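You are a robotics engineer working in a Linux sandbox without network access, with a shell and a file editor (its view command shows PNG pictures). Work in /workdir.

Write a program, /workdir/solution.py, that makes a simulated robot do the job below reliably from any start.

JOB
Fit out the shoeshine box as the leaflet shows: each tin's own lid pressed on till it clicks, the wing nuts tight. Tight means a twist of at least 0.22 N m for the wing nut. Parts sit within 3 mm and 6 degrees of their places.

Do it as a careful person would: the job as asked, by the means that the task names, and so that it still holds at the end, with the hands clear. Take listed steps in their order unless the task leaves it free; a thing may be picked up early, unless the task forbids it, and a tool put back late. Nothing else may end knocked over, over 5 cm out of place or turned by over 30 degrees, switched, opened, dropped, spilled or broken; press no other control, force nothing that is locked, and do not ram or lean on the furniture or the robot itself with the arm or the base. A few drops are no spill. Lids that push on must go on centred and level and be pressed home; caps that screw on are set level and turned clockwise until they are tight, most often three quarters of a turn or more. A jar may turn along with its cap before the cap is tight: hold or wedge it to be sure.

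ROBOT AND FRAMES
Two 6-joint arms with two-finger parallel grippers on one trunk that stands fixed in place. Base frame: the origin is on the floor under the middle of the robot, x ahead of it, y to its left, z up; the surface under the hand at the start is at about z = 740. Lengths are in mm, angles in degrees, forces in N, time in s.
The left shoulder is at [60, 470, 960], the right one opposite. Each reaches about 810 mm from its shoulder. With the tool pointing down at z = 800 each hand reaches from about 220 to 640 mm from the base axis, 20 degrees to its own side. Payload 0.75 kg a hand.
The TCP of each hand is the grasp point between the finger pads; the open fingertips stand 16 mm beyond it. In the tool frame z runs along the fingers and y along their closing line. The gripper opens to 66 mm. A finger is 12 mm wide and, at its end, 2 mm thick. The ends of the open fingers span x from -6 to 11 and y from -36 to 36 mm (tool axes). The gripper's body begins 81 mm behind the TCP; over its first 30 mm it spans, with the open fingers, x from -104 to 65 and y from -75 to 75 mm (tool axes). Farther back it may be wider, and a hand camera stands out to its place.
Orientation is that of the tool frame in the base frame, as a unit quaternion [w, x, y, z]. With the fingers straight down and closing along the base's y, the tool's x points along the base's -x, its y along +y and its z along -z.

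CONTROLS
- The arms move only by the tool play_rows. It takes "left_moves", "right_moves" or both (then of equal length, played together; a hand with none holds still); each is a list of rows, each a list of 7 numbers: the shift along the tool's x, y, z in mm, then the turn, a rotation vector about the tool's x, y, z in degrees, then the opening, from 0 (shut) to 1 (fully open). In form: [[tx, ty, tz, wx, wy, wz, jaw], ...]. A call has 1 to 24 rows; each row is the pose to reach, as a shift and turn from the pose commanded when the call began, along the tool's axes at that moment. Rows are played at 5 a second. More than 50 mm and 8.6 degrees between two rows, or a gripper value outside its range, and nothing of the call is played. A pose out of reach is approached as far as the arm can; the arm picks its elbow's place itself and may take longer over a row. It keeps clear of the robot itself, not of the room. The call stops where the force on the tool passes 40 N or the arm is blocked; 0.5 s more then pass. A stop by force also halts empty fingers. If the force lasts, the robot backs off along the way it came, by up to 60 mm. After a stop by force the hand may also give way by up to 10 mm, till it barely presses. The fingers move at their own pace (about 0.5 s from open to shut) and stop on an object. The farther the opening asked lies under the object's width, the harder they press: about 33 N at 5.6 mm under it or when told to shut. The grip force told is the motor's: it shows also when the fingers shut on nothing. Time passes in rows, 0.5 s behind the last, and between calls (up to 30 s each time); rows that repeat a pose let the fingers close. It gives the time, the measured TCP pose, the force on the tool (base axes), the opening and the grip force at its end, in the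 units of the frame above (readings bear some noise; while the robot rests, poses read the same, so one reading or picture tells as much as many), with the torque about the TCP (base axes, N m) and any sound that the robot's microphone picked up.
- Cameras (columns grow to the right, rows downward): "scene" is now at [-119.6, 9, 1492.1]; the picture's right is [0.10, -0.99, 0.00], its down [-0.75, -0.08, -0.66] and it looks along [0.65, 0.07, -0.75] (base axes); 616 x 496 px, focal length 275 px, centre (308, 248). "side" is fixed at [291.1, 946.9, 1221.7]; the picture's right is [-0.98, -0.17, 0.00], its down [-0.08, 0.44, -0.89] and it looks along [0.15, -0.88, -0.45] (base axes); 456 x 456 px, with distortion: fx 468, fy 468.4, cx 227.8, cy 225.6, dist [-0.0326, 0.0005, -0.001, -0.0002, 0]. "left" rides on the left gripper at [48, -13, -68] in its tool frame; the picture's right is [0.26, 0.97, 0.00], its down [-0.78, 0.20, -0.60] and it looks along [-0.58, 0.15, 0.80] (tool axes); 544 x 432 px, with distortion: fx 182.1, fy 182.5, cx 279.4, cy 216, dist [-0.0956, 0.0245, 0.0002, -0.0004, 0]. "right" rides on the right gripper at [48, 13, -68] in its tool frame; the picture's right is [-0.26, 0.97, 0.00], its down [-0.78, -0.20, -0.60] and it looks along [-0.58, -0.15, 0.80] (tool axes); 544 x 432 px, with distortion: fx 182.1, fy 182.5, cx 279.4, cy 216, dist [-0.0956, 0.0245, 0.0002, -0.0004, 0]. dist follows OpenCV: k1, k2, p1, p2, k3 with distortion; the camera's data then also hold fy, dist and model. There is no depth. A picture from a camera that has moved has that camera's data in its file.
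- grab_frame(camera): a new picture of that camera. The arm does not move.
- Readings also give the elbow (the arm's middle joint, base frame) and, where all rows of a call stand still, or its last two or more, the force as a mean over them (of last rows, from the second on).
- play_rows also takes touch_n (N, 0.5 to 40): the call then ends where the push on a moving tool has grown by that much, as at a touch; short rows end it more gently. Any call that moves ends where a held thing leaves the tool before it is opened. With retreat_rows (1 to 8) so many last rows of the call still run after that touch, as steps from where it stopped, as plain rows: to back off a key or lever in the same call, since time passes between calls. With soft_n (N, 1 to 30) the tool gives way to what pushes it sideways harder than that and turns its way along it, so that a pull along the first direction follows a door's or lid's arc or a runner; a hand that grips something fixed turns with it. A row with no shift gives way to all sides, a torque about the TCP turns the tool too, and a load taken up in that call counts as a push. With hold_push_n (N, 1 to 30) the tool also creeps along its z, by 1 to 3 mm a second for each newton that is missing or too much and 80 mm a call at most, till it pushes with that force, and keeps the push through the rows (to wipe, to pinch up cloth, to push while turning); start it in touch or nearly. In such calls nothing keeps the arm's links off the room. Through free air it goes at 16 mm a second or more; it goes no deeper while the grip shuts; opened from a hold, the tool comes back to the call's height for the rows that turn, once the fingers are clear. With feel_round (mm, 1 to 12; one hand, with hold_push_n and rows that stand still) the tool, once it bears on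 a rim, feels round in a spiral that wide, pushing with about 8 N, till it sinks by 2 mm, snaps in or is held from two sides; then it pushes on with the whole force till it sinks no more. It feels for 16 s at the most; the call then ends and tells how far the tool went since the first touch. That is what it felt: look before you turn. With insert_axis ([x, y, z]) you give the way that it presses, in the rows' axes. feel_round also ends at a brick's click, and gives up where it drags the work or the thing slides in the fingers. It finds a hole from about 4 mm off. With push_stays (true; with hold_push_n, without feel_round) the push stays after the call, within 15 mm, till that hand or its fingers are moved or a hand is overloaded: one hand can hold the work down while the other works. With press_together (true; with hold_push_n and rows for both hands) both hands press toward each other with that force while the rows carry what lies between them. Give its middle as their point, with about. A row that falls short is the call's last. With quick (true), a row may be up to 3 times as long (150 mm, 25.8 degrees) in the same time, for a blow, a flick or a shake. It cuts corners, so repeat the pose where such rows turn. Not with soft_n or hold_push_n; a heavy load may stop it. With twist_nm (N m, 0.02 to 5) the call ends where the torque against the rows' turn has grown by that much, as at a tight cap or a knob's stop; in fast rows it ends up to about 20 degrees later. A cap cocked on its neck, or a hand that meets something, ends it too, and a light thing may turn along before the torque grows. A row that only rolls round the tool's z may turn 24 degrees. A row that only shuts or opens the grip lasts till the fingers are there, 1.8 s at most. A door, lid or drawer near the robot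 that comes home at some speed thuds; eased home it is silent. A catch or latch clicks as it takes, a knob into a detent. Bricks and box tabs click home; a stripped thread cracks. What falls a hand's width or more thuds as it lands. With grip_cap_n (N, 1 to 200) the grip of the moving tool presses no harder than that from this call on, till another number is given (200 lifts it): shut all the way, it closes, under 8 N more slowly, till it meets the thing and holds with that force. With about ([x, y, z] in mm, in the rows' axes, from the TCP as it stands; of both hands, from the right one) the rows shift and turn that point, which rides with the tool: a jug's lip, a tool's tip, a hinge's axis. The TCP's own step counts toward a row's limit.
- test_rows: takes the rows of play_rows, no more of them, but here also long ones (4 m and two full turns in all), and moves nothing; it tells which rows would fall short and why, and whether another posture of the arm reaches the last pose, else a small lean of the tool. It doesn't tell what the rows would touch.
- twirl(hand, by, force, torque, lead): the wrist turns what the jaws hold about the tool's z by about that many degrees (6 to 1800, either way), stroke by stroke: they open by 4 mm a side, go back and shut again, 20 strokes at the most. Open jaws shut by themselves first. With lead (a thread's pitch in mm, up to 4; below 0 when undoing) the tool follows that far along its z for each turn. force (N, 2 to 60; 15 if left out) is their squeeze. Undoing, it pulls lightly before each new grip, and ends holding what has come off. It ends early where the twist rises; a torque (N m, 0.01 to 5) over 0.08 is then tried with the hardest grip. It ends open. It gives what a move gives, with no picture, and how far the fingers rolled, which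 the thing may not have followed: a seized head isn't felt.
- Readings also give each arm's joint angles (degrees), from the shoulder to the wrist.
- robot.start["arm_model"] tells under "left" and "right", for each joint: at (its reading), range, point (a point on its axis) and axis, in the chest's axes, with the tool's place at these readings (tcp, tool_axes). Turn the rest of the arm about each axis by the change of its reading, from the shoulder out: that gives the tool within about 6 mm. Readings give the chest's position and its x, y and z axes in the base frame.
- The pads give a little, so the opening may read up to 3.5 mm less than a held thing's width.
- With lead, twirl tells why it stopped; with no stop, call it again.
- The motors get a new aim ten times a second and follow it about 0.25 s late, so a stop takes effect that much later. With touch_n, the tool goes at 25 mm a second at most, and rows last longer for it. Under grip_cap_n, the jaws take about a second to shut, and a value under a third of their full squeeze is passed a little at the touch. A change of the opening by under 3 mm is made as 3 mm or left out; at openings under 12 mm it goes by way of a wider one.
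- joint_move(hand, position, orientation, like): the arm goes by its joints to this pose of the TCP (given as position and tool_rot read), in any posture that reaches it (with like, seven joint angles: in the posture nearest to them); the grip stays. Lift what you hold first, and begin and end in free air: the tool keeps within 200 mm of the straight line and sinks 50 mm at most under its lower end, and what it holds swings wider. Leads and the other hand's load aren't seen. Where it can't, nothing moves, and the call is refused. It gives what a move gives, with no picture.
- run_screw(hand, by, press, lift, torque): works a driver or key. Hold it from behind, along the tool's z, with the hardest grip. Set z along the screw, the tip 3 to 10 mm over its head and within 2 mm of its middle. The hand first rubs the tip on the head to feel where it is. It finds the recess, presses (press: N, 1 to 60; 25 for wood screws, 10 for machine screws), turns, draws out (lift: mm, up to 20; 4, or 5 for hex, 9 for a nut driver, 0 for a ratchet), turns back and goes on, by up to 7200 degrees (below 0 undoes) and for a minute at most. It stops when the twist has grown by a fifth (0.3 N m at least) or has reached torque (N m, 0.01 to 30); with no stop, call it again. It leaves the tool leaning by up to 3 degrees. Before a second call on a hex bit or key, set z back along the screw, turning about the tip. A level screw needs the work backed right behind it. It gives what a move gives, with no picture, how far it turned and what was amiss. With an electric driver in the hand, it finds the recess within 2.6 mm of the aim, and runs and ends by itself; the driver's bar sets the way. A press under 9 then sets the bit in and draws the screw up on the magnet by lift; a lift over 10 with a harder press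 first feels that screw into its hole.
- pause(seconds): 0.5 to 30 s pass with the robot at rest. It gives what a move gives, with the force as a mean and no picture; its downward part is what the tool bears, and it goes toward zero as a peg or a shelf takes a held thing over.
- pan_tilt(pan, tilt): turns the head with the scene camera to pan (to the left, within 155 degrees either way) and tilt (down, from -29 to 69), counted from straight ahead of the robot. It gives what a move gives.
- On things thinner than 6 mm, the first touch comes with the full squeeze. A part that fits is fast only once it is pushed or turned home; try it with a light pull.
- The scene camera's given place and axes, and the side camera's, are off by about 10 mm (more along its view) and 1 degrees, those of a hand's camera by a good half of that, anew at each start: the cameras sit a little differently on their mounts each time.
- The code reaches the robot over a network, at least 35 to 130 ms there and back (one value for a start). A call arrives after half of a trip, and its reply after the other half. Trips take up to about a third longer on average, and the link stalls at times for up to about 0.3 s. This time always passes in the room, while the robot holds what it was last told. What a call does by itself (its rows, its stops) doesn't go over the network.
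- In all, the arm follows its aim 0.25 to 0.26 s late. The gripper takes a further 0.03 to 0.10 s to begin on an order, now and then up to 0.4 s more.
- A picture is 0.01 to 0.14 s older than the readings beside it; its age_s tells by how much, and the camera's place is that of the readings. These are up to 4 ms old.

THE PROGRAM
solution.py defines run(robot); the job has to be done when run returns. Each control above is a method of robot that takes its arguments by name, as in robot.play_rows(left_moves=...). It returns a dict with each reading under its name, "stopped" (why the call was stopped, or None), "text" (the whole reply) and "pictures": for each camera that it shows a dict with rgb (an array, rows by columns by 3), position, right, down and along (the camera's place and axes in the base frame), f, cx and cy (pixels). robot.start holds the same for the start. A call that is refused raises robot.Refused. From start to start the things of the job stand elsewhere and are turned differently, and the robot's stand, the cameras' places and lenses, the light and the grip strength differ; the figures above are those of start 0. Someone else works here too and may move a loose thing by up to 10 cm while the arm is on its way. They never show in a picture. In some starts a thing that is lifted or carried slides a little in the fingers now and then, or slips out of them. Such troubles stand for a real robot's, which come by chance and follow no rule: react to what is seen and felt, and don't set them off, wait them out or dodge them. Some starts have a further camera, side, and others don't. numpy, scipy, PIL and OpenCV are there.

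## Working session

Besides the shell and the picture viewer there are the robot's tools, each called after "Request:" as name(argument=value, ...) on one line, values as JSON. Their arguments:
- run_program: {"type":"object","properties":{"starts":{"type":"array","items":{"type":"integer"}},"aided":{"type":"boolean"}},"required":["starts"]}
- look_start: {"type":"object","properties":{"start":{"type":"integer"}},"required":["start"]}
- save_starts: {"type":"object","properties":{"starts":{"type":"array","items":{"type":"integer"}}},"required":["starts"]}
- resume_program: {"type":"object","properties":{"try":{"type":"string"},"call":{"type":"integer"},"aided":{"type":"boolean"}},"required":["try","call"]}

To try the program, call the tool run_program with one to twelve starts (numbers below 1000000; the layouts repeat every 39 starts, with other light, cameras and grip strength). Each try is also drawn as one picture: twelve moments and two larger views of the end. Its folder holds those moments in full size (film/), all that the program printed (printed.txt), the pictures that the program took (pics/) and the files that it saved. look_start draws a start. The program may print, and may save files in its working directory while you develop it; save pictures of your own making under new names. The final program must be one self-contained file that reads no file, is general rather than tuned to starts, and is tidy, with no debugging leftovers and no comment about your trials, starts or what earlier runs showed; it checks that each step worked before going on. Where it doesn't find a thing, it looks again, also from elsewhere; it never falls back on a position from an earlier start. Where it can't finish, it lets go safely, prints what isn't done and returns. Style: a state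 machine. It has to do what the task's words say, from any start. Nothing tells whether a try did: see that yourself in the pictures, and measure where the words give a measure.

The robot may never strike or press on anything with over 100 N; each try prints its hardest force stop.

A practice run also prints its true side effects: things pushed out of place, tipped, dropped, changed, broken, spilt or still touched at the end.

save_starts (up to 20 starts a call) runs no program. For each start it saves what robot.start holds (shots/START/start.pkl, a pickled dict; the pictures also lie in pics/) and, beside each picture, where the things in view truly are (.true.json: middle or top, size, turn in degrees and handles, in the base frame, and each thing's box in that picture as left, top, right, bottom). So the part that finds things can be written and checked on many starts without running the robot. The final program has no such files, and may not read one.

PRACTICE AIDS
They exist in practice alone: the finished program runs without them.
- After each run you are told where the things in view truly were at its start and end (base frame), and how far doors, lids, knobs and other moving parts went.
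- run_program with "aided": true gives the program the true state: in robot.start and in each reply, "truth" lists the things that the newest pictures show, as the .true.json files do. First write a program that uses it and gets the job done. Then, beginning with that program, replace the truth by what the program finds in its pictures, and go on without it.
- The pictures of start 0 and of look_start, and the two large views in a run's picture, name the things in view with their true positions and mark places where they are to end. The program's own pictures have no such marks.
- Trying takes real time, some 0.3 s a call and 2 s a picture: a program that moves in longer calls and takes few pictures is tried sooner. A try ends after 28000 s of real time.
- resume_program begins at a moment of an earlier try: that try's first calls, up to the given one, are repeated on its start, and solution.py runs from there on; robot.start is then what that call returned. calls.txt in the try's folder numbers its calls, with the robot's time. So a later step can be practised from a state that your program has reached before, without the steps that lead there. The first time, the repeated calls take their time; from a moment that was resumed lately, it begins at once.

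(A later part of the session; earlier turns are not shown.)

```bash
cd /workdir && cat src/d_shapes.py src/e_cell.py
```

```text
# ---------------------------------------------------------------- the things and the gripper (mm)

TABLE_Z = 740.0
DECK_Z, POCKET_Z, WALL_Z, GABLE_Z, STUD_Z = 12.0, 6.0, 43.7, 121.7, 149.6
STUD_X, ROW_Y, POCKET_X, CROSS_X, DAUBER_X = 148.0, 39.0, 95.0, 47.0, 21.0
PEG_LENGTH, BAR_HEIGHT = 12.0, 16.0


def box_shape():
    """Origin under its middle, x along it, the tins' row and the label toward -y."""
    s = Shape()
    x_out, x_in, y_out, y_in, y_top, y_foot = 153.0, 143.15, 85.8, 76.1, 25.7, 75.8
    s.outline([(-x_out, -y_out, 0), (x_out, -y_out, 0), (x_out, y_out, 0), (-x_out, y_out, 0)])
    s.outline([(-x_in, -y_in, DECK_Z), (x_in, -y_in, DECK_Z), (x_in, y_in, DECK_Z), (-x_in, y_in, DECK_Z)])
    s.solid(corners((-x_in, x_in), (-y_in, y_in), (0, POCKET_Z - 0.5)))
    for a in (-1, 1):
        s.solid(corners((-x_out, x_out), (a * y_out, a * y_in), (0, WALL_Z)))
        s.line((-x_out, a * y_out, WALL_Z), (x_out, a * y_out, WALL_Z))
        s.line((-x_in, a * y_in, WALL_Z), (x_in, a * y_in, WALL_Z))
        faces = (a * x_out, a * x_in)
        s.solid(np.vstack([corners(faces, (-y_foot, y_foot), (0, WALL_Z)), corners(faces, (-y_top, y_top), [GABLE_Z])]))
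        s.outline(corners(faces, (-y_top, y_top), [GABLE_Z])[[0, 1, 3, 2]])
        s.cone(2.9, GABLE_Z, 2.9, STUD_Z, (a * STUD_X, 0))
        s.ring(2.9, STUD_Z, (a * STUD_X, 0))
        s.well(19.9, DECK_Z, POCKET_Z, (a * POCKET_X, ROW_Y))
        s.well(6.0, DECK_Z, POCKET_Z, (a * DAUBER_X, ROW_Y))
        for b in (-1, 1):
            s.line((a * x_out, b * y_out, 0), (a * x_out, b * y_out, WALL_Z))
            s.line((a * x_in, b * y_in, DECK_Z), (a * x_in, b * y_in, WALL_Z))
            s.line((a * x_out, b * y_out, WALL_Z), (a * x_out, b * y_foot, WALL_Z))
            s.block((a * x_in, a * (x_in - 9)), (b * 2.5, b * 8.5), (DECK_Z, WALL_Z), foot=0)
            for x in faces:
                s.line((x, b * y_foot, WALL_Z), (x, b * y_top, GABLE_Z))
            for c in (-1, 1):
                s.block(a * CROSS_X + c * vec(2.5, 8.5), (b * y_in, b * (y_in - 6)), (DECK_Z, WALL_Z), foot=0)
    for x in (-POCKET_X, 0, POCKET_X):
        s.well(28.3, DECK_Z, POCKET_Z, (x, -ROW_Y))
    return s.done()


def divider_shape(half, notches, notches_up):
    s = Shape()
    whole, notched = (0, 36) if notches_up else (36, 0)
    cuts = [-half] + [x + side for x in notches for side in (-2.5, 2.5)] + [half]
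    s.solid(corners((-half, half), (-2, 2), (whole, 18)))
    for xs in zip(cuts[::2], cuts[1::2]):
        s.solid(corners(xs, (-2, 2), (18, notched)))
    for y in (-2.05, 2.05):
        s.line((-half, y, whole), (half, y, whole))
        for a, b in zip(cuts[::2], cuts[1::2]):
            s.line((a + 2, y, notched), (b - 2, y, notched))
        for x in (-half, half):
            s.line((x, y, 0), (x, y, 36))
        for x in cuts[1:-1]:
            s.line((x, y, 18), (x, y, 18 + (notched - 18) * 0.85), spacing=5)
        for x in notches:
            s.line((x - 2.5, y, 18), (x + 2.5, y, 18))
    for x in (-half, half):
        s.line((x, -2, 36), (x, 2, 36), 2)
    return s.done()


def tin_shape():
    s = Shape()
    s.cone(27.2, 0, 27.2, 22)
    s.ring(27.2, 0)
    s.ring(27.2, 13, weight=0.5)
    s.ring(27.0, 22)
    return s.done()


def lid_shape():
    s = Shape()
    s.cone(28.8, 0, 28.8, 10)
    s.ring(28.8, 0)
    s.ring(28.6, 10)
    s.ring(25.0, 10, weight=0.7)
    return s.done()


def bottle_shape():
    s = Shape()
    s.cone(19, 0, 19, 54)
    s.cone(19, 54, 13, 65)
    s.cone(14, 65, 13, 88)
    for radius, z, weight in ((18.5, 0, 0.5), (19, 12, 1), (19, 45, 1), (19, 54, 0.5), (14, 65, 1), (13, 88, 0.5)):
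        s.ring(radius, z, weight=weight)
    return s.done()


def dauber_shape():
    s = Shape()
    s.cone(5.4, 0, 5.4, 57)
    s.cone(10.4, 57, 10.4, 68.3)
    s.cone(10.4, 68.3, 12.6, 84)
    for radius, z, weight in ((5.4, 0, 1), (10.4, 57, 0.5), (10.4, 68.3, 1), (12.6, 84, 1)):
        s.ring(radius, z, weight=weight)
    return s.done()


def nut_shape():
    s = Shape()
    s.cone(8.8, 0, 7.15, 11)
    s.ring(8.8, 0)
    s.ring(7.15, 11)
    s.ring(3.2, 11, weight=2)
    wing = [(8.4, 0.6), (14.2, 6.0), (18.0, 15.0), (15.1, 19.4), (9.6, 19.0), (6.5, 11.0)]
    for a in (-1, 1):
        s.solid([(a * x, y, z) for x, z in wing for y in (-1.56, 1.56)])
        for y in (-1.56, 1.56):
            for (x0, z0), (x1, z1) in zip(wing, wing[1:]):
                s.line((a * x0, y, z0), (a * x1, y, z1), spacing=3)
    return s.done(5)


def plank_shape(half_length, half_width, height, holes):
    s = Shape()
    s.block((-half_length, half_length), (-half_width, half_width), (0, height))
    for x, radius in holes:
        s.ring(radius, height, (x, 0), 2)
    return s.done()


def rounded(half_length, half_width, radius, z):
    rim = circle(radius, z, count=16) @ rz(11.25).T
    return rim + np.sign(rim) * vec(half_length - radius, half_width - radius, 0)


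def pad_shape():
    """Origin at the height of its pegs' ends."""
    s = Shape()
    s.solid(np.vstack([rounded(75, 28, 13, PEG_LENGTH), rounded(75, 28, 13, 21)]))
    s.solid(np.vstack([rounded(74, 27.3, 12, 21), rounded(74, 27.3, 12, 24.5)]))
    s.outline(rounded(75, 28, 13, PEG_LENGTH))
    s.outline(rounded(74, 27.3, 12, 24.5))
    for x in (-45, 45):
        s.cone(3.5, 0, 3.5, PEG_LENGTH, (x, 0))
    return s.done()


def rack_shape():
    s = Shape()
    s.block((-75, 75), (-61.7, 61.7), (0, 6), sides=0)
    for xs in ((-60, -40), (40, 60)):
        for ys in ((-61.7, -45), (-39, -3), (3, 39), (45, 61.7)):
            s.block(xs, ys, (6, 18), foot=0.5)
    return s.done()


def finger_edges(opening):
    """The fingers' edges and screw holes in the tool frame, to find the hand camera's place on its mount."""
    s = Shape()
    for side in (-1, 1):
        def on(x, z, out=0.0):
            return vec(x, side * (opening / 2 + 0.1 * (16 - z) + out), z)
        for a, b in ((on(-2.5, 16.1), on(7.4, 16.1)), (on(-2.5, 16.1), on(-26.2, -49.6)),
                     (on(1.26, -1.45), on(-18.25, -55.5)), (on(1.26, -1.45), on(9.5, -43.1)),
                     (on(-18.25, -55.5), on(10.4, -55.6)), (on(7.4, 16.1, 2.0), on(16.8, -31.6, 18.5))):
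            s.line(a, b, spacing=4)
        s.line(on(7.4, 16.1), on(18.4, -39.3), 0.5, 4)
        for x in (-12.8, -0.8, 11.2):
            for c, d, _ in circle(1.0, 0, count=8):
                s.rows.append(np.r_[on(x + c, -61.9) + EZ * d, -0.4 * d, 0, 0.4 * c, 1])
        s.solid([on(-2.3, 16.1, 0.1), on(7.2, 16.1, 0.1), on(7.2, 16.1, 0.5), on(18.1, -39.3, 0.1),
                 on(16.3, -31.6, 17.5), on(15.4, -39.3, 0.1)])
        for profile, inner in ((((18.4, -39.6), (26.4, -47.6), (26.4, -54.6), (20.4, -59.6), (16.4, -51.6)), 0.2),
                               (((19.4, -57.6), (19.4, -81.6), (-16.6, -81.6), (-16.6, -57.6)), 1.5)):
            s.solid([on(x, z, out) for x, z in profile for out in (inner, 21)])
    return s.done()


@functools.lru_cache(maxsize=None)
def fingers_shape(opening):
    s = Shape()
    for side in (-1, 1):
        def level(xs, inner, outer, *zs):
            return corners(xs, side * (opening / 2 + vec(inner, outer)), zs)
        waist = level((-21.3, 17.8), 5.2, 24.8, -36)
        s.solid(np.vstack([level((-2.5, 7.4), 0, 2, 16), waist]))
        s.solid(np.vstack([waist, level((-26.5, 26.5), 6, 25.5, -48, -56), level((-19, 21), 7, 25, -80)]))
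    return s.done(6)


def hand_shape():
    """The gripper without its fingers: rail, cameras and wrist."""
    s = Shape()
    s.solid(corners((-35, 27), (-75, 75), (-108, -79)))
    s.solid(corners((-104, -30), (-25, 25), (-130, -81)))
    s.solid(corners((33, 64), (-25, 25), (-88, -59)))
    s.solid(np.vstack([circle(48, -100, count=8), circle(48, -235, count=8)]))
    return s.done(14)


def trunk_shape():
    s = Shape()
    s.solid(corners((-200, 150), (-560, 560), (700, 835)))
    return s.done(60)


def link_shape(length, radius):
    s = Shape()
    s.solid(np.vstack([circle(radius, -radius, count=8), circle(radius, length + radius / 2, count=8)]))
    return s.done(25)


HAND_SHAPE, FOREARM_SHAPE, UPPER_ARM_SHAPE = hand_shape(), link_shape(FOREARM, 40), link_shape(UPPER_ARM, 50)
TRUNK_SHAPE = trunk_shape()
SHAPES = {
    "box": box_shape(),
    "long": divider_shape(141, (-CROSS_X, CROSS_X), True),
    "short": divider_shape(75, (0,), False),
    "tin": tin_shape(),
    "lid": lid_shape(),
    "bottle": bottle_shape(),
    "dauber": dauber_shape(),
    "bar": plank_shape(166, 27, BAR_HEIGHT, ((-STUD_X, 3.5), (-45, 4), (45, 4), (STUD_X, 3.5))),
    "nut": nut_shape(),
    "pad": pad_shape(),
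    "rack": rack_shape(),
    "rest": plank_shape(140.5, 36.4, 20, ()),
}


# ---------------------------------------------------------------- the arms, the things and looking at them

FULL_OPENING = 66.0
FLAT = 0.02


class Thing:
    """A thing's pose: on the table, in a hand or in the box, whichever is its parent."""

    def __init__(self, cell, name, kind, colour=None):
        self.filter, self.name, self.kind, self.colour = cell.filter, name, kind, colour
        self.shape, self.parent, self.local = SHAPES[kind], None, None
        self.part = self.filter.enrol(self, np.zeros(6))

    def correct(self, change):
        if self.local is not None:
            self.local = self.local @ step(change)

    def put(self, parent, local, *deviations):
        self.parent, self.local = parent, local
        self.filter.fade(self.part, 0.0)
        self.filter.loosen(self.part, *deviations)

    def hand_to(self, parent, *deviations):
        """Let the thing, as it lies, go along with another parent from now on."""
        self.put(parent, inv(parent.T) @ self.T if parent else self.T, *deviations)

    @property
    def known(self):
        return self.local is not None

    @property
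    def T(self):
        return self.parent.T @ self.local if self.parent else self.local

    def frame(self):
        return (self.parent.frame() if self.parent else self.filter.origin()).then(self.local, self.part)


class Mount:
    """Where a camera truly sits in the frame that carries it."""

    def __init__(self, cell, local, *deviations):
        self.local, self.part = local, cell.filter.enrol(self, *deviations)

    def correct(self, change):
        self.local = self.local @ step(change)


class Arm:
    """One arm: the errors of its readings, the slack of its joints, and its moves."""

    DRIFT = vec(0.05, 0.08, 0.08, 0.15, 0.15, 0.15)
    JITTER = vec(0.08, 0.09, 0.12, 0.2, 0.15, 0.2)

    def __init__(self, cell, hand):
        self.cell, self.hand, self.filter = cell, hand, cell.filter
        start = cell.robot.start
        self.take_readings(start)
        self.opening = FULL_OPENING
        self.slack, self.doubt = self.dead_band(self.q)[0], np.ones(6)
        self.offsets, self.drift = np.zeros(6), np.zeros(6)
        self.part = self.filter.enrol(self, (0.8, 0.6, 0.7, 2.2, 1.9, 2.8), self.DRIFT)
        self.base = Mount(cell, pose(SHOULDER[hand]), (6, 3, 2, 0.3, 0.3, 0.01))
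        self.camera_read, self.pictures = inv(self.read) @ View(start["pictures"][hand]).read, 1
        self.camera = Mount(cell, self.camera_read, (3.5, 3.5, 5.5, 0.4, 0.4, 0.4))

    def take_readings(self, reply):
        w, x, y, z = reply[self.hand + "_tool_rot"]
        self.locate(pose(reply[self.hand + "_position"], Rotation.from_quat([x, y, z, w]).as_matrix()))
        self.width = reply[self.hand + "_gripper_width"]
        self.force = vec(*reply[self.hand + "_wrist_force"])

    def take_camera_place(self, place):
        """A picture tells the camera's place, and with it the tool's, once more."""
        self.pictures += 1
        self.camera_read = blend(self.camera_read, inv(self.read) @ place, 1 / self.pictures)
        before = self.q
        self.locate(blend(self.read, place @ inv(self.camera_read), 0.5))
        self.slack += before - self.q

    def locate(self, read):
        self.read, self.q = read, joints_for(self.hand, read)

    def correct(self, change):
        self.offsets, self.drift = self.offsets + change[:6], self.drift + change[6:]

    def tool_at(self, q):
        """The tool's true pose when the joints read q."""
        return self.base.local @ pose(-SHOULDER[self.hand]) @ forward(self.hand, q + self.offsets + self.drift)

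    @property
    def T(self):
        return self.tool_at(self.q)

    @property
    def held(self):
        return next((thing for thing in self.cell.things if thing.known and thing.parent is self), None)

    def frame(self):
        q = self.q + self.offsets + self.drift
        tool, slopes = forward(self.hand, q), jacobian(self.hand, q)
        frame = self.filter.origin().then(self.base.local, self.base.part).then(pose(-SHOULDER[self.hand]) @ tool)
        frame.slope[:, self.part] += np.tile(np.vstack([tool[:3, :3].T @ slopes[:3], tool[:3, :3].T @ slopes[3:]]), 2)
        return frame

    def camera_frame(self):
        return self.frame().then(self.camera.local, self.camera.part)

    def joints(self, T):
        """The readings at which the tool truly has the pose T; None where the arm can't get there."""
        q = joints_for(self.hand, pose(SHOULDER[self.hand]) @ inv(self.base.local) @ T)
        if q is None:
            return None
        q = q - self.offsets - self.drift
        return q if (q > JOINT_LOW).all() and (q < JOINT_HIGH).all() else None

    def bodies(self, q=None, opening=None):
        """The shapes of fingers, hand, forearm and upper arm with their poses."""
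        q = self.q if q is None else q
        tool, points = self.tool_at(q), arm_chain(self.hand, q + self.offsets)[1]
        opening = self.width if opening is None else opening
        return [(fingers_shape(round(max(opening, 0))), tool), (HAND_SHAPE, tool),
                (FOREARM_SHAPE, pointing(points[2], points[3])), (UPPER_ARM_SHAPE, pointing(points[1], points[2]))]

    def dead_band(self, q):
        """How far each joint's aim lies beyond it at rest: the middle of that range and half its width."""
        tool = forward(self.hand, q)
        reach = norm((at(tool, (0, 0, -100)) - SHOULDER[self.hand])[:2]) / 100
        return vec(0, -0.2 * reach, -0.3, 0, -0.08, 0), vec(0.13, 0.16 * reach, 0.35, 0.12, 0.17, 0.12)

    def rows(self, path, opening):
        """Rows that take the joints along path: each joint is led by its slack, the way it has to go."""
        begin = inv(forward(self.hand, self.q + self.slack))
        here, slack, heading, rows = self.q.copy(), self.slack.copy(), np.zeros(6), []
        for q in path:
            moving = np.abs(q - here) > 0.025
            middle, half = self.dead_band(q)
            heading[moving] = np.sign(q - here)[moving]
            slack[moving], here[moving] = (middle + heading * half)[moving], q[moving]
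            rows.append(np.r_[unstep(begin @ forward(self.hand, here + slack)), opening / FULL_OPENING].tolist())
        return rows, here + slack, heading

    def arrived(self, reply, aim=None, heading=None, free=False):
        """Take in the readings after a move. One through free air shows where the joints' aim really lies."""
        before = self.q
        self.take_readings(reply)
        went, (middle, half) = self.q - before, self.dead_band(self.q)
        if aim is None:
            self.slack, self.doubt = middle, np.ones(6)
        else:
            self.slack, self.doubt = aim - self.q, self.doubt + (0.02 * norm(went)) ** 2 + 0.0005
        if free:
            moved = (went * heading > 0.06) | (np.abs(went) > 1.5)
            likely = np.where(moved, middle + heading * half, np.clip(self.slack, middle - half, middle + half))
            gain = self.doubt / (self.doubt + self.JITTER ** 2)
            self.slack += gain * (likely - self.slack)
            self.doubt *= 1 - gain * moved
        keep = math.exp(-norm(went) / 40 - 0.01)
        drift = slice(self.part.start + 6, self.part.stop)
        self.drift *= keep
        self.filter.fade(drift, keep)
        self.filter.loosen(drift, self.DRIFT * math.sqrt(1 - keep ** 2))

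    def follow(self, path, opening=None, free=True, **options):
        return self.cell.play({self: (path, self.opening if opening is None else opening)}, free, **options)

    def line(self, T, pace=20.0, start=None):
        """Joint readings along the straight way to T, about pace mm apart; None where it leaves the reach."""
        start = self.T if start is None else start
        way, twist = T[:3, 3] - start[:3, 3], rotvec(start[:3, :3].T @ T[:3, :3])
        count = max(1, math.ceil(norm(way) / pace), math.ceil(norm(twist) / min(5.5, pace)))
        path = [self.joints(pose(start[:3, 3] + way * share, start[:3, :3] @ turn(twist * share)))
                for share in np.arange(1, count + 1) / count]
        return None if any(q is None for q in path) else path

    def go(self, T, pace=20.0, opening=None, free=True, **options):
        path = self.line(T, pace)
        if path is None:
            raise Trouble(f"the {self.hand} arm can't reach there")
        return self.follow(path, opening, free, **options)

    def grip(self, opening, **options):
        return self.follow([self.q], opening, False, **options)


def pointing(start, end):
    z = unit(end - start)
    x = unit(np.cross(z, EY + 0.01 * EX))
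    return pose(start, np.column_stack([x, np.cross(z, x), z]))


class Trouble(Exception):
    """A step did not go as planned."""


class Cell:
    """The robot and everything that is known about the things before it."""

    def __init__(self, robot):
        self.robot, self.filter = robot, Filter()
        self.arms = {hand: Arm(self, hand) for hand in SIDE}
        self.head = Mount(self, np.eye(4), (8, 8, 12, 1, 1, 1))
        self.things = []

    def add(self, name, kind, colour=None):
        self.things.append(Thing(self, name, kind, colour))
        return self.things[-1]

    def play(self, moves, free=True, **options):
        """Play equally long paths on one or both arms; moves maps an arm to its path and opening."""
        length = len(next(iter(moves.values()))[0])
        for first in range(0, length, 24):
            plans = {arm: arm.rows(path[first:first + 24], opening) for arm, (path, opening) in moves.items()}
            reply = self.robot.play_rows(**{arm.hand + "_moves": plan[0] for arm, plan in plans.items()}, **options)
            for arm, (_, aim, heading) in plans.items():
                arm.opening = moves[arm][1]
                if reply["stopped"] or "hold_push_n" in options:
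                    arm.arrived(reply)
                else:
                    arm.arrived(reply, aim, heading, free)
            if reply["stopped"]:
                break
        return reply

    def picture(self, arm=None):
        """A new picture from a hand's camera or the head's, with a function that gives the camera's frame."""
        name = arm.hand if arm else "scene"
        view = View(self.robot.grab_frame(camera=name)["pictures"][name])
        view.arm = arm
        if arm:
            arm.take_camera_place(view.read)
            view.frame = arm.camera_frame
        else:
            view.frame = lambda: self.filter.origin().then(view.read).then(self.head.local, self.head.part)
        return view

    def screens(self, view, but=None):
        """All that may hide something in a view, in the camera's frame."""
        back, found = inv(view.frame().T), []
        for arm in self.arms.values():
            if arm is view.arm:
                found.append((arm.bodies()[0][0], back @ arm.T, 0.7))
            else:
                found += [(shape, back @ T, 6.0) for shape, T in arm.bodies()]
        return found + [(t.shape, back @ t.T, 0.3) for t in self.things if t.known and t is not but]

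    def measure(self, view, thing, least=0.5):
        """Fit a thing in a view and take the fit in if it is good. Gives the fit, or None if too little shows."""
        def predict():
            return thing.frame().seen_from(view.frame())
        frame = predict()
        fit = fit_shape(view, thing.shape, frame.T, self.filter.spread(frame), self.screens(view, thing))
        if fit is None or fit.amount < 5:
            return None
        if fit.score > least:
            distance = norm(at(fit.T, thing.shape.middle))
            self.filter.observe(predict, fit, variances([0.08 + distance / 1500] * 3, [0.06] * 3))
        return fit

    def measure_fingers(self, view):
        """Find the camera's place on its mount from the fingers in its picture."""
        def predict():
            return view.arm.frame().seen_from(view.frame())
        frame = predict()
        fit = fit_shape(view, finger_edges(view.arm.width), frame.T, self.filter.spread(frame), good=0.78)
        if fit and fit.score > 0.66:
            self.filter.observe(predict, fit, variances([0.35] * 3, [0.15] * 3))
        return fit

    def look(self, arm, *things):
        view = self.picture(arm)
        return [self.measure(view, thing) for thing in things]
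```

```bash
cd /workdir && cat src/f_plan.py src/z_dev.py exp/lib1.py exp/e6.py dev.py tmp/fake.py
```

```text
# ---------------------------------------------------------------- choosing grasps and ways

PINCH = vec(2.4, 0, 14)
SHUT = 0.0
HAND_MARGIN, ARM_MARGIN, TRAVEL_MARGIN = 2.0, 15.0, 14.0
ROUND_KINDS = ("tin", "lid", "bottle", "dauber")


def leaning(heading, lean):
    """The tool pointing down, then swung by lean about its closing line toward the heading."""
    return rz(heading) @ ry(-lean) @ DOWN


class Grasp:
    """A pose of the tool in a thing's frame, with the thing's width there and the openings to come and go."""

    def __init__(self, point, lean, width, play, cost=0.0, heading=0.0):
        self.tool = pose(point, leaning(heading, lean)) @ pose(-PINCH)
        self.lean, self.width, self.cost = lean, width, cost + (min(abs(lean), 50) / 22) ** 2
        self.wide, self.loose = min(FULL_OPENING, width + play), min(FULL_OPENING, width + 3)


def grasps_of(kind):
    leans = range(-45, 46, 5)
    if kind == "long":
        return [Grasp((0, 0, 23), lean, 4, 14) for lean in leans]
    if kind == "short":
        return [Grasp((x, 0, 23), lean, 4, 14) for lean in leans for x in (-20, 20)]
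    if kind == "tin":
        return [Grasp((0, 0, 18), lean, 54.4, 12) for lean in leans]
    if kind == "lid":
        return [Grasp((0, 0, 4.2 + abs(lean) / 25), lean, 57.6, 12) for lean in leans]
    if kind == "bottle":
        return [Grasp((0, 0, 70), lean, 28, 20) for lean in range(-60, 61, 5)]
    if kind == "dauber":
        return [Grasp((0, 0, 64), lean, 21, 24) for lean in range(-60, 61, 5)]
    if kind == "bar":
        return [Grasp((0, 0, 6.5), lean, 54, 12) for lean in leans]
    if kind == "pad":
        return [Grasp((0, 0, 16.5), lean, 56, 12) for lean in leans]
    return [Grasp((0, 0, 4 + abs(lean) / 18), lean, 16.5, 14) for lean in leans]


GRASPS = {kind: grasps_of(kind) for kind in SHAPES}
TWINS = {kind: [flat(0, 0, 0, yaw) for yaw in range(0, 360, 5 if kind in ROUND_KINDS else 180)] for kind in SHAPES}
Stance = collections.namedtuple("Stance", "cost twin tool drop", defaults=[0])
Plan = collections.namedtuple("Plan", "cost arm grasp pick place")


def strain(q):
    """How awkward a posture is: near the end of the reach, of a joint's range, or with a straight wrist."""
    short = vec(58 - q[2], 35 - q[4], q[4] - 105, abs(q[5]) - 135, abs(q[3]) - 70) / vec(9, 10, 6, 14, 20)
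    return float((np.maximum(short, 0) ** 2).sum())


class Planner:
    """Finds grasps and ways on which an arm and its load touch nothing."""

    def __init__(self, cell):
        self.cell = cell

    def obstacles(self, arm, but=()):
        found = [(t.shape, t.T, 0.0) for t in self.cell.things if t.known and t.parent is not arm and t not in but]
        for other in self.cell.arms.values():
            if other is not arm:
                found += [(shape, T, 8.0) for shape, T in other.bodies()]
        return found + [(TRUNK_SHAPE, np.eye(4), 10.0)]

    @staticmethod
    def clearance(arm, q, opening, obstacles, enough, load=None):
        """The least gap, up to enough, between the arm at the readings q and the table or an obstacle."""
        bodies = [body + (margin,) for body, margin in zip(arm.bodies(q, opening), (0, HAND_MARGIN, ARM_MARGIN))]
        if load:
            bodies.append((load.shape, bodies[0][1] @ load.local, 0))
        for shape, T, margin in bodies:
            enough = min(enough, (shape.points @ T[2, :3]).min() + T[2, 3] - TABLE_Z - margin + 2 * (margin == 0))
            for other, place, more in obstacles:
                if enough < 0:
                    return enough
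                enough = gap_between(shape, T, other, place, enough + margin + more) - margin - more
        return enough

    @staticmethod
    def stances(arm, grasp, place, kind):
        """The twins of a thing at place with which the arm reaches a grasp and above it, the easiest first."""
        found = []
        for twin in TWINS[kind]:
            tool = place @ twin @ grasp.tool
            q = arm.joints(tool) if tool[2, 2] < -0.4 else None
            above = None if q is None else arm.joints(raised(tool, 60))
            if above is not None and abs(above - q).max() < 60:
                found.append(Stance(max(strain(q), strain(above)), twin, tool))
        return sorted(found, key=lambda stance: stance.cost)

    def best_stance(self, arm, stances, opening, obstacles, bound, wanted, drops=(0,)):
        """Of some stances the cheapest under bound, counting gaps under wanted and the height to let go from."""
        best = None
        for stance in stances:
            for drop in drops:
                cost, q = stance.cost + 0.6 * (drop - drops[0]), arm.joints(raised(stance.tool, drop))
                if cost >= bound or q is None:
                    break
                gap = self.clearance(arm, q, opening, obstacles, wanted)
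                cost += 8 * (1 - gap / wanted) ** 2
                if gap > 0.3 and cost < bound:
                    bound, best = cost, Stance(cost, stance.twin, stance.tool, drop)
                if gap < -0.6 * (drops[-1] - drop) - 3:
                    break
        return best

    def choose(self, arm, thing, goal=None, drops=(0,), bound=25.0):
        """The best way to take a thing and bring it to goal, or None."""
        obstacles, best = self.obstacles(arm, [thing]), None
        for grasp in sorted(GRASPS[thing.kind], key=lambda g: g.cost):
            picks = self.stances(arm, grasp, thing.T, thing.kind) if grasp.cost < bound else []
            if not picks:
                continue
            cost, place = grasp.cost, None
            if goal is not None:
                places, left = self.stances(arm, grasp, goal, thing.kind), bound - cost - picks[0].cost
                place = self.best_stance(arm, places, grasp.loose, obstacles, left, 3.0, drops)
                if place is None:
                    continue
                cost += place.cost
            pick = self.best_stance(arm, picks, grasp.wide, obstacles, bound - cost, 4.0)
            if pick is not None:
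                bound = cost + pick.cost
                best = Plan(bound, arm, grasp, pick, place)
        return best

    def sweep(self, arm, start, end):
        """Joint readings from start to end, so close that each step fits in a row."""
        poses = [arm.tool_at(start + (end - start) * share) for share in np.linspace(0, 1, 9)]
        steps = [unstep(inv(a) @ b) for a, b in zip(poses, poses[1:])]
        count = math.ceil(8 * max(max(norm(d[:3]) / 32, norm(d[3:]) / 5.8) for d in steps) + 1e-6)
        return [start + (end - start) * (k + 1) / count for k in range(count)]

    def way(self, arm, T, opening):
        """A free path to the tool pose T: up as far as needed, across, and down. None if there is none."""
        obstacles, load, ends = self.obstacles(arm), arm.held, (arm.T, T)
        gaps = [self.clearance(arm, q, opening, obstacles, TRAVEL_MARGIN, load) for q in (arm.q, arm.joints(T))]

        def free(q):
            here = arm.tool_at(q)
            margin = min(TRAVEL_MARGIN, *(gap - 1.5 + 0.12 * norm(unstep(inv(end) @ here) * vec(1, 1, 1, 2, 2, 2))
                                          for gap, end in zip(gaps, ends)))
            return self.clearance(arm, q, opening, obstacles, margin + 1, load) > margin

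        def leg(end, height, freedom):
            rise = max(0.0, height - end[2, 3])
            inward = unit((SHOULDER[arm.hand] - end[:3, 3]) * vec(1, 1, 0))
            bend = raised(end, min(rise, RANDOM.uniform(10, 70) if freedom else 999))
            aside = freedom * (inward * RANDOM.uniform(0, 120) + vec(*RANDOM.normal(0, 25, 2), 0))
            swing = freedom * (np.cross(EZ, inward) * RANDOM.uniform(0, 20) + EZ * RANDOM.normal(0, 15))
            top = pose(end[:3, 3] + EZ * rise + aside, turn(swing) @ end[:3, :3])
            parts = [arm.line(bend, 24, end) if rise else [], arm.line(top, 24, bend) if freedom else []]
            if None not in parts and all(free(q) for q in (parts[0] + parts[1])[::-1]):
                return [arm.joints(end)] + parts[0] + parts[1]
            return None

        for freedom, tries in ((0, 1), (0.5, 4), (1, 8)):
            for height in np.repeat(np.arange(min(end[2, 3] for end in ends), TABLE_Z + 360, 25), tries):
                up = leg(ends[0], height, freedom * RANDOM.integers(2))
                down = up and leg(ends[1], height, freedom * RANDOM.integers(2))
                across = down and self.sweep(arm, arm.q if len(up) == 1 else up[-1], down[-1])
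                if across and all(free(across[k]) for k in RANDOM.permutation(len(across))):
                    return up[1:] + across + down[-2::-1]
        return None

    def travel(self, arm, T, opening=None):
        opening = arm.opening if opening is None else opening
        path = None if arm.joints(T) is None else self.way(arm, T, max(opening, arm.width))
        if path is None:
            raise Trouble(f"the {arm.hand} arm has no free way")
        reply = arm.follow(path, opening)
        if reply["stopped"]:
            raise Trouble(f"the {arm.hand} arm was stopped on its way")


# ================================================================ DEV ONLY
import pickle, time, traceback
LOG = []
np.set_printoptions(precision=2, suppress=True, linewidth=200)
def _strip(o):
    o = dict(o)
    if 'pictures' in o: o['pictures'] = {k: {a: b for a, b in v.items() if a != 'rgb'} for k, v in o['pictures'].items() if k != 'side'}
    return o
class Rec:
    def __init__(s, r):
        s._r = r; s.start = r.start; s.Refused = r.Refused; LOG.append(('start', {}, _strip(r.start))); s.truth = {}; s.note(r.start)
    def note(s, o):
        if o.get('truth'): s.last_truth = o['truth']
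        if 'clock' in o: s.clock = o['clock']
    def __getattr__(s, n):
        f = getattr(s._r, n)
        def g(**k):
            o = f(**k); LOG.append((n, k, _strip(o))); s.note(o)
            extra = [l for l in o['text'].split('\n') if l and not l.startswith(('clock', 'left_', 'right_', 'chest', 'head pan', 'left joints allow', 'right joints allow', 'taken'))]
            if o.get('stopped') or extra: say('   !!', n, o.get('stopped'), extra)
            return o
        return g
def say(*a): print('[%d]' % (len(LOG) - 1), *a)
def run(robot):
    t = time.time(); c = time.process_time()
    try: main(Rec(robot))
    except BaseException: traceback.print_exc(file=__import__('sys').stdout)
    finally:
        print('calls', len(LOG), 'real %.0f cpu %.0f' % (time.time() - t, time.process_time() - c))
        pickle.dump(LOG, open('log.pkl', 'wb'))
def kind_of(n):
    for w in ('box', 'long', 'short', 'lid', 'tin', 'bottle', 'dauber', 'bar', 'pad'):
        if w in n: return w
def tpose(t): return flat(t['centre'][0], t['centre'][1], t['foot_top_z'][0], t['yaw'])
def fs(f): return '-' if f is None else '%.2f/%.0f'%(f.score,f.amount)
def tr(robot,name):
    return [(t['centre'],t['yaw'],t['tilt']) for t in robot.last_truth if name in t['name']]
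def setup(robot):
    cell=Cell(robot); cell.P=P=Planner(cell); T={}; seen={}
    for a in cell.arms.values(): a.go(pose((250,-SIDE[a.hand]*520,1080),DOWN),35)
    v=cell.picture()
    for t in robot.last_truth:
        th=cell.add(t['name'],kind_of(t['name'])); th.put(None,tpose(t),2,2,FLAT,FLAT,FLAT,1); T.setdefault(th.kind,[]).append(th)
    box=T['box'][0]
    for a in cell.arms.values():
        s=-SIDE[a.hand]
        for p,az,t,roll,op in [((380,200,1000),-45,15,0,66),((420,130,960),-45,25,60,50),((380,100,950),-45,35,0,40)]:
            P.travel(a,pose((p[0],s*p[1],p[2]),rz(s*az)@ry(-t)@rz(s*roll)@DOWN),op)
            v=cell.picture(a); f=cell.measure_fingers(v); r=[cell.measure(v,t) for t in T['box']+T['bar']]
        say(a.hand,fs(f),[fs(f) for f in r],a.offsets)
        park(cell,a)
    return cell,cell.arms['left'],cell.arms['right'],T,box
def park(cell,a): cell.P.travel(a,pose((250,-SIDE[a.hand]*520,1080),DOWN))
def pick(cell,plan,th):
    a,g=plan.arm,plan.grasp; rel=plan.pick.twin@g.tool
    top=at(th.T,th.shape.points)[:,2].max()-at(th.T@rel,PINCH)[2]
    cell.P.travel(a,raised(th.T@rel,top+30),g.wide)
    f1,=cell.look(a,th)
    a.go(raised(th.T@rel,top+10),10); f2,=cell.look(a,th)
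    a.go(th.T@rel,8); e=unstep(inv(th.T@rel)@a.T)
    a.grip(SHUT); w=a.width
    th.put(a,inv(a.T)@th.T@plan.pick.twin,1,1,1.5,2,2,1.5); l0=th.local
    a.go(raised(a.T,30),8); f3,=cell.look(a,th)
    say('pick',th.name,a.hand,'lean',g.lean,fs(f1),fs(f2),fs(f3),'err',e,'w',w,a.width,'inhand',unstep(inv(l0)@th.local))
def rel(th,box,seat): return unstep(inv(box.T@seat)@th.T)
def hover(cell,a,th,box,seat,entry):
    tool=lambda h: raised(box.T@seat@inv(th.local),h)
    sw=flat(0,0,0,20*SIDE[a.hand]*-1 if th.kind=='long' else 0)
    cell.P.travel(a,raised(box.T@seat@sw@inv(th.local),entry+22)); r=cell.look(a,box,th); say(' hover',[fs(f) for f in r],rel(th,box,seat))
    if th.kind=='long':
        a.go(raised(box.T@seat@sw@inv(th.local),entry+14),8); r=cell.look(a,box,th); say(' hover',[fs(f) for f in r],rel(th,box,seat))
    a.go(tool(entry+10),4); r=cell.look(a,box,th); say(' hover',[fs(f) for f in r],rel(th,box,seat))
    a.go(tool(entry+3),3); say(' hover',rel(th,box,seat))
    return tool
def feel(a,push,width,n=2):
    return a.follow([a.q]*n,hold_push_n=push,feel_round=width,insert_axis=(-a.T[2,:3]).tolist())
def release(cell,a,th,box,g,seat):
    a.grip(g.loose+2); th.put(box,inv(box.T)@th.T,1,1,2,2,2,1)
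    a.go(raised(a.T,45),10); r=cell.look(a,box,th); say(' released',[fs(f) for f in r],rel(th,box,seat),tr(cell.robot,th.name))
def main(robot):
    cell,L,R,T,box=setup(robot); P=cell.P
    for th,slot,entry in ((T['long'][0],flat(0,0,12),32),(T['short'][0],flat(47,0,12,90),32),(T['short'][1],flat(-47,0,12,90),32)):
        plan=P.choose(R,th,box.T@slot); seat=slot@plan.place.twin
        pick(cell,plan,th); tool=hover(cell,R,th,box,seat,entry)
        for k in range(2):
            o=feel(R,8,3); cell.filter.loosen(th.part,.5,.3,1,1,4,.5); cell.filter.loosen(box.part,1,1,0,0,0,.5)
            r=cell.look(R,box,th); say(' felt',[fs(f) for f in r],rel(th,box,seat),R.force,tr(robot,th.name))
            if rel(th,box,seat)[2]<2: break
        release(cell,R,th,box,plan.grasp,seat)
    import os; print(os.getcwd(),os.path.exists('/workdir/runs'))
import glob,pickle,sys,os,json,time
for _f in sorted(glob.glob('/workdir/src/[a-y]_*.py')): exec(compile(open(_f).read(),_f,'exec'))
sys.path.insert(0,'/workdir/tmp')
from mont import mont
np.set_printoptions(precision=2,suppress=True,linewidth=190)
def rp(o,h):
    q=o[h+'_tool_rot']; return pose(o[h+'_position'],Rotation.from_quat([q[1],q[2],q[3],q[0]]).as_matrix())
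def load(run): return pickle.load(open(glob.glob(f'/workdir/runs/{run}*/log.pkl')[0],'rb'))
def canvas(view,s=3,gamma=0.8):
    a=(255*(view.rgb[:,:,::-1]/255)**gamma).astype(np.uint8)
    return cv2.resize(a,None,fx=s,fy=s,interpolation=cv2.INTER_CUBIC)
def draw(im,view,shape,T,screens=(),col=(0,255,0)):
    s=im.shape[1]/view.width
    rows=seen_pieces(view,shape,T,screens)[0]
    a=view.project(at(T,rows[:,:3]-rows[:,3:6]*.6)); b=view.project(at(T,rows[:,:3]+rows[:,3:6]*.6))
    for p,q in zip(a,b): cv2.line(im,tuple(np.rint(((p+.5)*s-.5)*16).astype(int)),tuple(np.rint(((q+.5)*s-.5)*16).astype(int)),col,1,cv2.LINE_AA,4)
    return im
def flip(im): return cv2.rotate(im,cv2.ROTATE_180)
def adj(T):
    R=T[:3,:3]; A=np.zeros((6,6)); A[:3,:3]=R; A[3:,3:]=R; A[:3,3:]=skew(T[:3,3])@R*math.pi/180; return A
def refine(build,P,free,items,iters=6,verbose=True,blurs=(1.5,1.2,1.0,0.8,0.7,0.7)):
    """items: list of dict(view,T,screens[,spread]); refines params P[free] and poses jointly"""
    for it in range(iters):
        cache={}
        def shapes(kw):
            key=tuple(kw.items())
            if key not in cache: cache[key]=(build(**P,**kw),[build(**{**P,n:P[n]+0.003},**kw) for n in free])
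            return cache[key]
        n=len(free); H=np.eye(n)/3.0**2; g=np.zeros(n); keep=[]; tot=0; cnt=0
        for I in items:
            v,T=I['view'],I['T']; shape,alt=shapes(I.get('kw',{}))
            rows,idx=seen_pieces(v,shape,T,I.get('screens',()))
            if len(rows)<6: keep.append(None); continue
            e=Edges(v,rows,T,4); eye=inv(T)[:3,3]
            base=shape.pieces(eye)[0]
            Jp=[]
            for a in alt:
                r2=a.pieces(eye)[0] if len(a.cones) else a.rows
                Jp.append(((r2[idx,:3]-rows[:,:3])/0.003*e.slopes).sum(1) if len(r2)==len(base) else np.zeros(len(rows)))
            Jp=np.array(Jp).T.reshape(len(rows),n)
            off,tr=e.nearest(np.zeros(6),blurs[min(it,len(blurs)-1)]); w=tr*e.weights/0.7**2
            A=(e.jacobian*w[:,None]).T@e.jacobian+np.linalg.inv(I.get('spread',np.eye(6)*25)); B=(e.jacobian*w[:,None]).T@Jp; b=(e.jacobian*w[:,None]).T@off
            if 'T0' in I: b=b-np.linalg.inv(I['spread'])@unstep(inv(I['T0'])@T)
            Ai=np.linalg.inv(A); H+=(Jp*w[:,None]).T@Jp-B.T@Ai@B; g+=(Jp*w[:,None]).T@off-B.T@Ai@b; keep.append((Ai,B,b))
            tot+=tr@e.weights; cnt+=e.weights.sum()
        d=np.linalg.solve(H,g)*1.3
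        for k,nm in enumerate(free): P[nm]+=d[k]
        for I,K in zip(items,keep):
            if K: I['T']=I['T']@step(K[0]@(K[2]-K[1]@d))
    sd=np.sqrt(np.diag(np.linalg.inv(H)))
    if verbose: print('score %.3f'%(tot/cnt),' '.join(f'{n}={P[n]:.2f}({s:.2f})' for n,s in zip(free,sd)))
    return P
def pic(path):
    d=json.load(open(path+'.json')); d['rgb']=cv2.imread(path+'.png')[:,:,::-1]; return View(d)
from dev import *
from lay import truth,tpose,kind_of
class FakeRobot:
    def __init__(s,st): s.start=pickle.load(open(f'/workdir/shots/{st}/start.pkl','rb'))
def park(cell):
    for a in cell.arms.values(): a.locate(pose((250,-SIDE[a.hand]*520,1080),DOWN))
SL=[('long',flat(0,0,12)),('short',flat(-47,0,12,90)),('short',flat(47,0,12,90))]+[('tin',flat(x,-39,6)) for x in (-95,0,95)]+[('lid',flat(x,-39,19)) for x in (-95,0,95)]+\
 [('bottle',flat(-95,39,6)),('dauber',flat(-21,39,6)),('dauber',flat(21,39,6)),('bottle',flat(95,39,6)),('bar',flat(0,0,GABLE_Z)),('nut',flat(-148,0,GABLE_Z+16)),('nut',flat(148,0,GABLE_Z+16)),('pad',flat(0,0,GABLE_Z+4))]
```

View /workdir/start0/pics/000_scene.png

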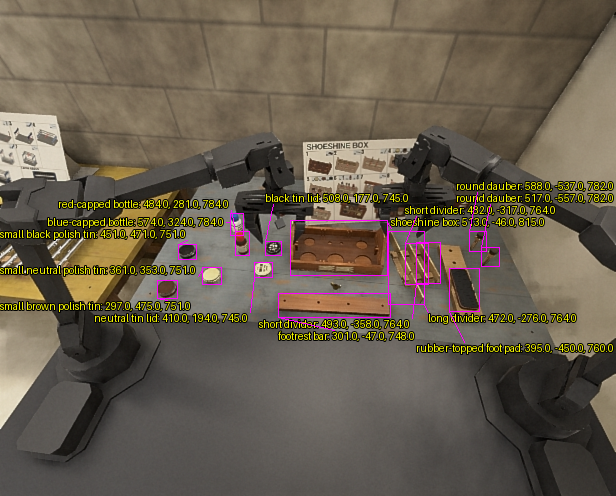

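```bash
cd /workdir && ls runs tmp && cat tmp/lay.py && cat tmp/p4.py && ls runs/014_start36 runs/008_start40/pics | head -60
```

```text
runs:
003_start13
004_start0
005_start0
006_start0
007_start0
008_start40
008_start41
008_start42
008_start43
008_start44
008_start45
008_start46
008_start47
008_start48
008_start49
008_start50
008_start52
009_start0
009_start41
010_start0
010_start41
011_start0
012_start0
013_start16
013_start29
014_start26
014_start36

tmp:
a.png
b.png
b0.py
b2.py
b3.py
b4.py
b5.py
boxm.py
cam_006.pkl
cam_008_start40.pkl
cam_008_start41.pkl
cam_008_start42.pkl
cam_008_start43.pkl
cam_008_start44.pkl
cam_008_start45.pkl
cam_008_start46.pkl
cam_008_start47.pkl
cam_008_start48.pkl
cam_008_start49.pkl
cam_008_start50.pkl
cam_008_start52.pkl
crops.py
e1.py
f2.py
fake.py
fing.py
fp.pkl
fp2.pkl
g1.py
g2.py
g3.py
g4.py
items2.pkl
j.py
l.py
lay.py
m.py
mont.py
mut.pkl
o.txt
p1.py
p2.py
p3.py
p4.py
par.pkl
parts.py
r1.py
s1.py
s2.py
s3.py
s4.py
s5.py
slack.pkl
t.py
tab.pkl
v1.py
v2.py
v3.py
v4.py
zoom.py
from dev import *
def kind_of(n):
    for w in ('box', 'long', 'short', 'lid', 'tin', 'bottle', 'dauber', 'bar', 'pad'):
        if w in n: return w
def truth(st):
    d={}
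    for f in glob.glob(f'/workdir/shots/{st}/**/*.true.json',recursive=True):
        j=json.load(open(f)); j=j['things'] if isinstance(j,dict) else j
        for t in j: d[(t['name'],round(t['centre'][0]),round(t['centre'][1]))]=t
    return list(d.values())
def tpose(t): return flat(t['centre'][0], t['centre'][1], t['foot_top_z'][0], t['yaw'])
if __name__=='__main__':
    tiles=[]
    for st in range(39):
        im=np.full((170,250,3),255,np.uint8); px=lambda p:(np.c_[125-p[:,1]/5,170-(p[:,0]-100)/4.0*0.8-10]*16).astype(np.int32)
        for h in SHOULDER: cv2.polylines(im,[px(circle(584,0,SHOULDER[h][:2],60))],True,(200,200,200),1,cv2.LINE_AA,4)
        for t in truth(st):
            k=kind_of(t['name']); P=at(tpose(t),SHAPES[k].points); H=P[ConvexHull(P[:,:2]).vertices]
            col={'box':(0,100,200),'bar':(0,160,0),'bottle':(255,0,0),'dauber':(0,0,255),'lid':(150,150,150),'tin':(0,0,0)}.get(k,(150,0,150))
            cv2.polylines(im,[px(H)],True,col,1,cv2.LINE_AA,4)
            if k=='box': cv2.polylines(im,[px(at(tpose(t),[(-50,-76,0),(50,-76,0)]))],False,(0,0,0),2,cv2.LINE_AA,4)
        cv2.putText(im,str(st),(3,14),0,.5,(0,0,0)); im[-1]=0; im[:,-1]=0; tiles.append(im)
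    tiles+=[tiles[0]*0]*3
    cv2.imwrite('tmp/a.png',np.vstack([np.hstack(tiles[i:i+7]) for i in range(0,42,7)]))
from fake import *
tab=pickle.load(open('tmp/tab.pkl','rb'))
for B in [flat(x,y,740,yaw) for yaw,y in ((-90,0),(-90,50),(-105,30),(-75,30),(90,0),(90,50),(75,30),(105,30)) for x in (420,460,500,530)]:
    s='%4d %4d %4d '%(B[0,3],B[1,3],yaw_of(B))
    for nm in ('tin','lid'):
        for x in (-95,0,95):
            s+=' |'
            for h in SIDE:
                r='  .'
                for u,hd,l,T in tab[nm,x]:
                    q=joints_for(h,B@T)
                    if q is not None and strain(q)<3: r='%3d'%u; break
                s+=r
        s+='   '
    print(s)
runs/008_start40/pics:
000_left.json
000_left.png
000_right.json
000_right.png
000_scene.json
000_scene.png
000_side.json
000_side.png
005_scene.json
005_scene.png
007_left.json
007_left.png
009_left.json
009_left.png
012_left.json
012_left.png
014_left.json
014_left.png
016_left.json
016_left.png
019_left.json
019_left.png
021_left.json
021_left.png
024_left.json
024_left.png
026_left.json
026_left.png
030_right.json
030_right.png
032_right.json
032_right.png
035_right.json
035_right.png
037_right.json
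037_right.png
039_right.json
039_right.png
042_right.json
042_right.png
044_right.json
044_right.png
047_right.json
047_right.png
049_right.json
049_right.png

runs/014_start36:
calls.txt
film
film.png
log.pkl
pics
printed.txt
solution.py
```

```bash
cd /workdir && ./py tmp/lay.py && cp tmp/a.png tmp/layouts.png
```

```text
(no output)
```

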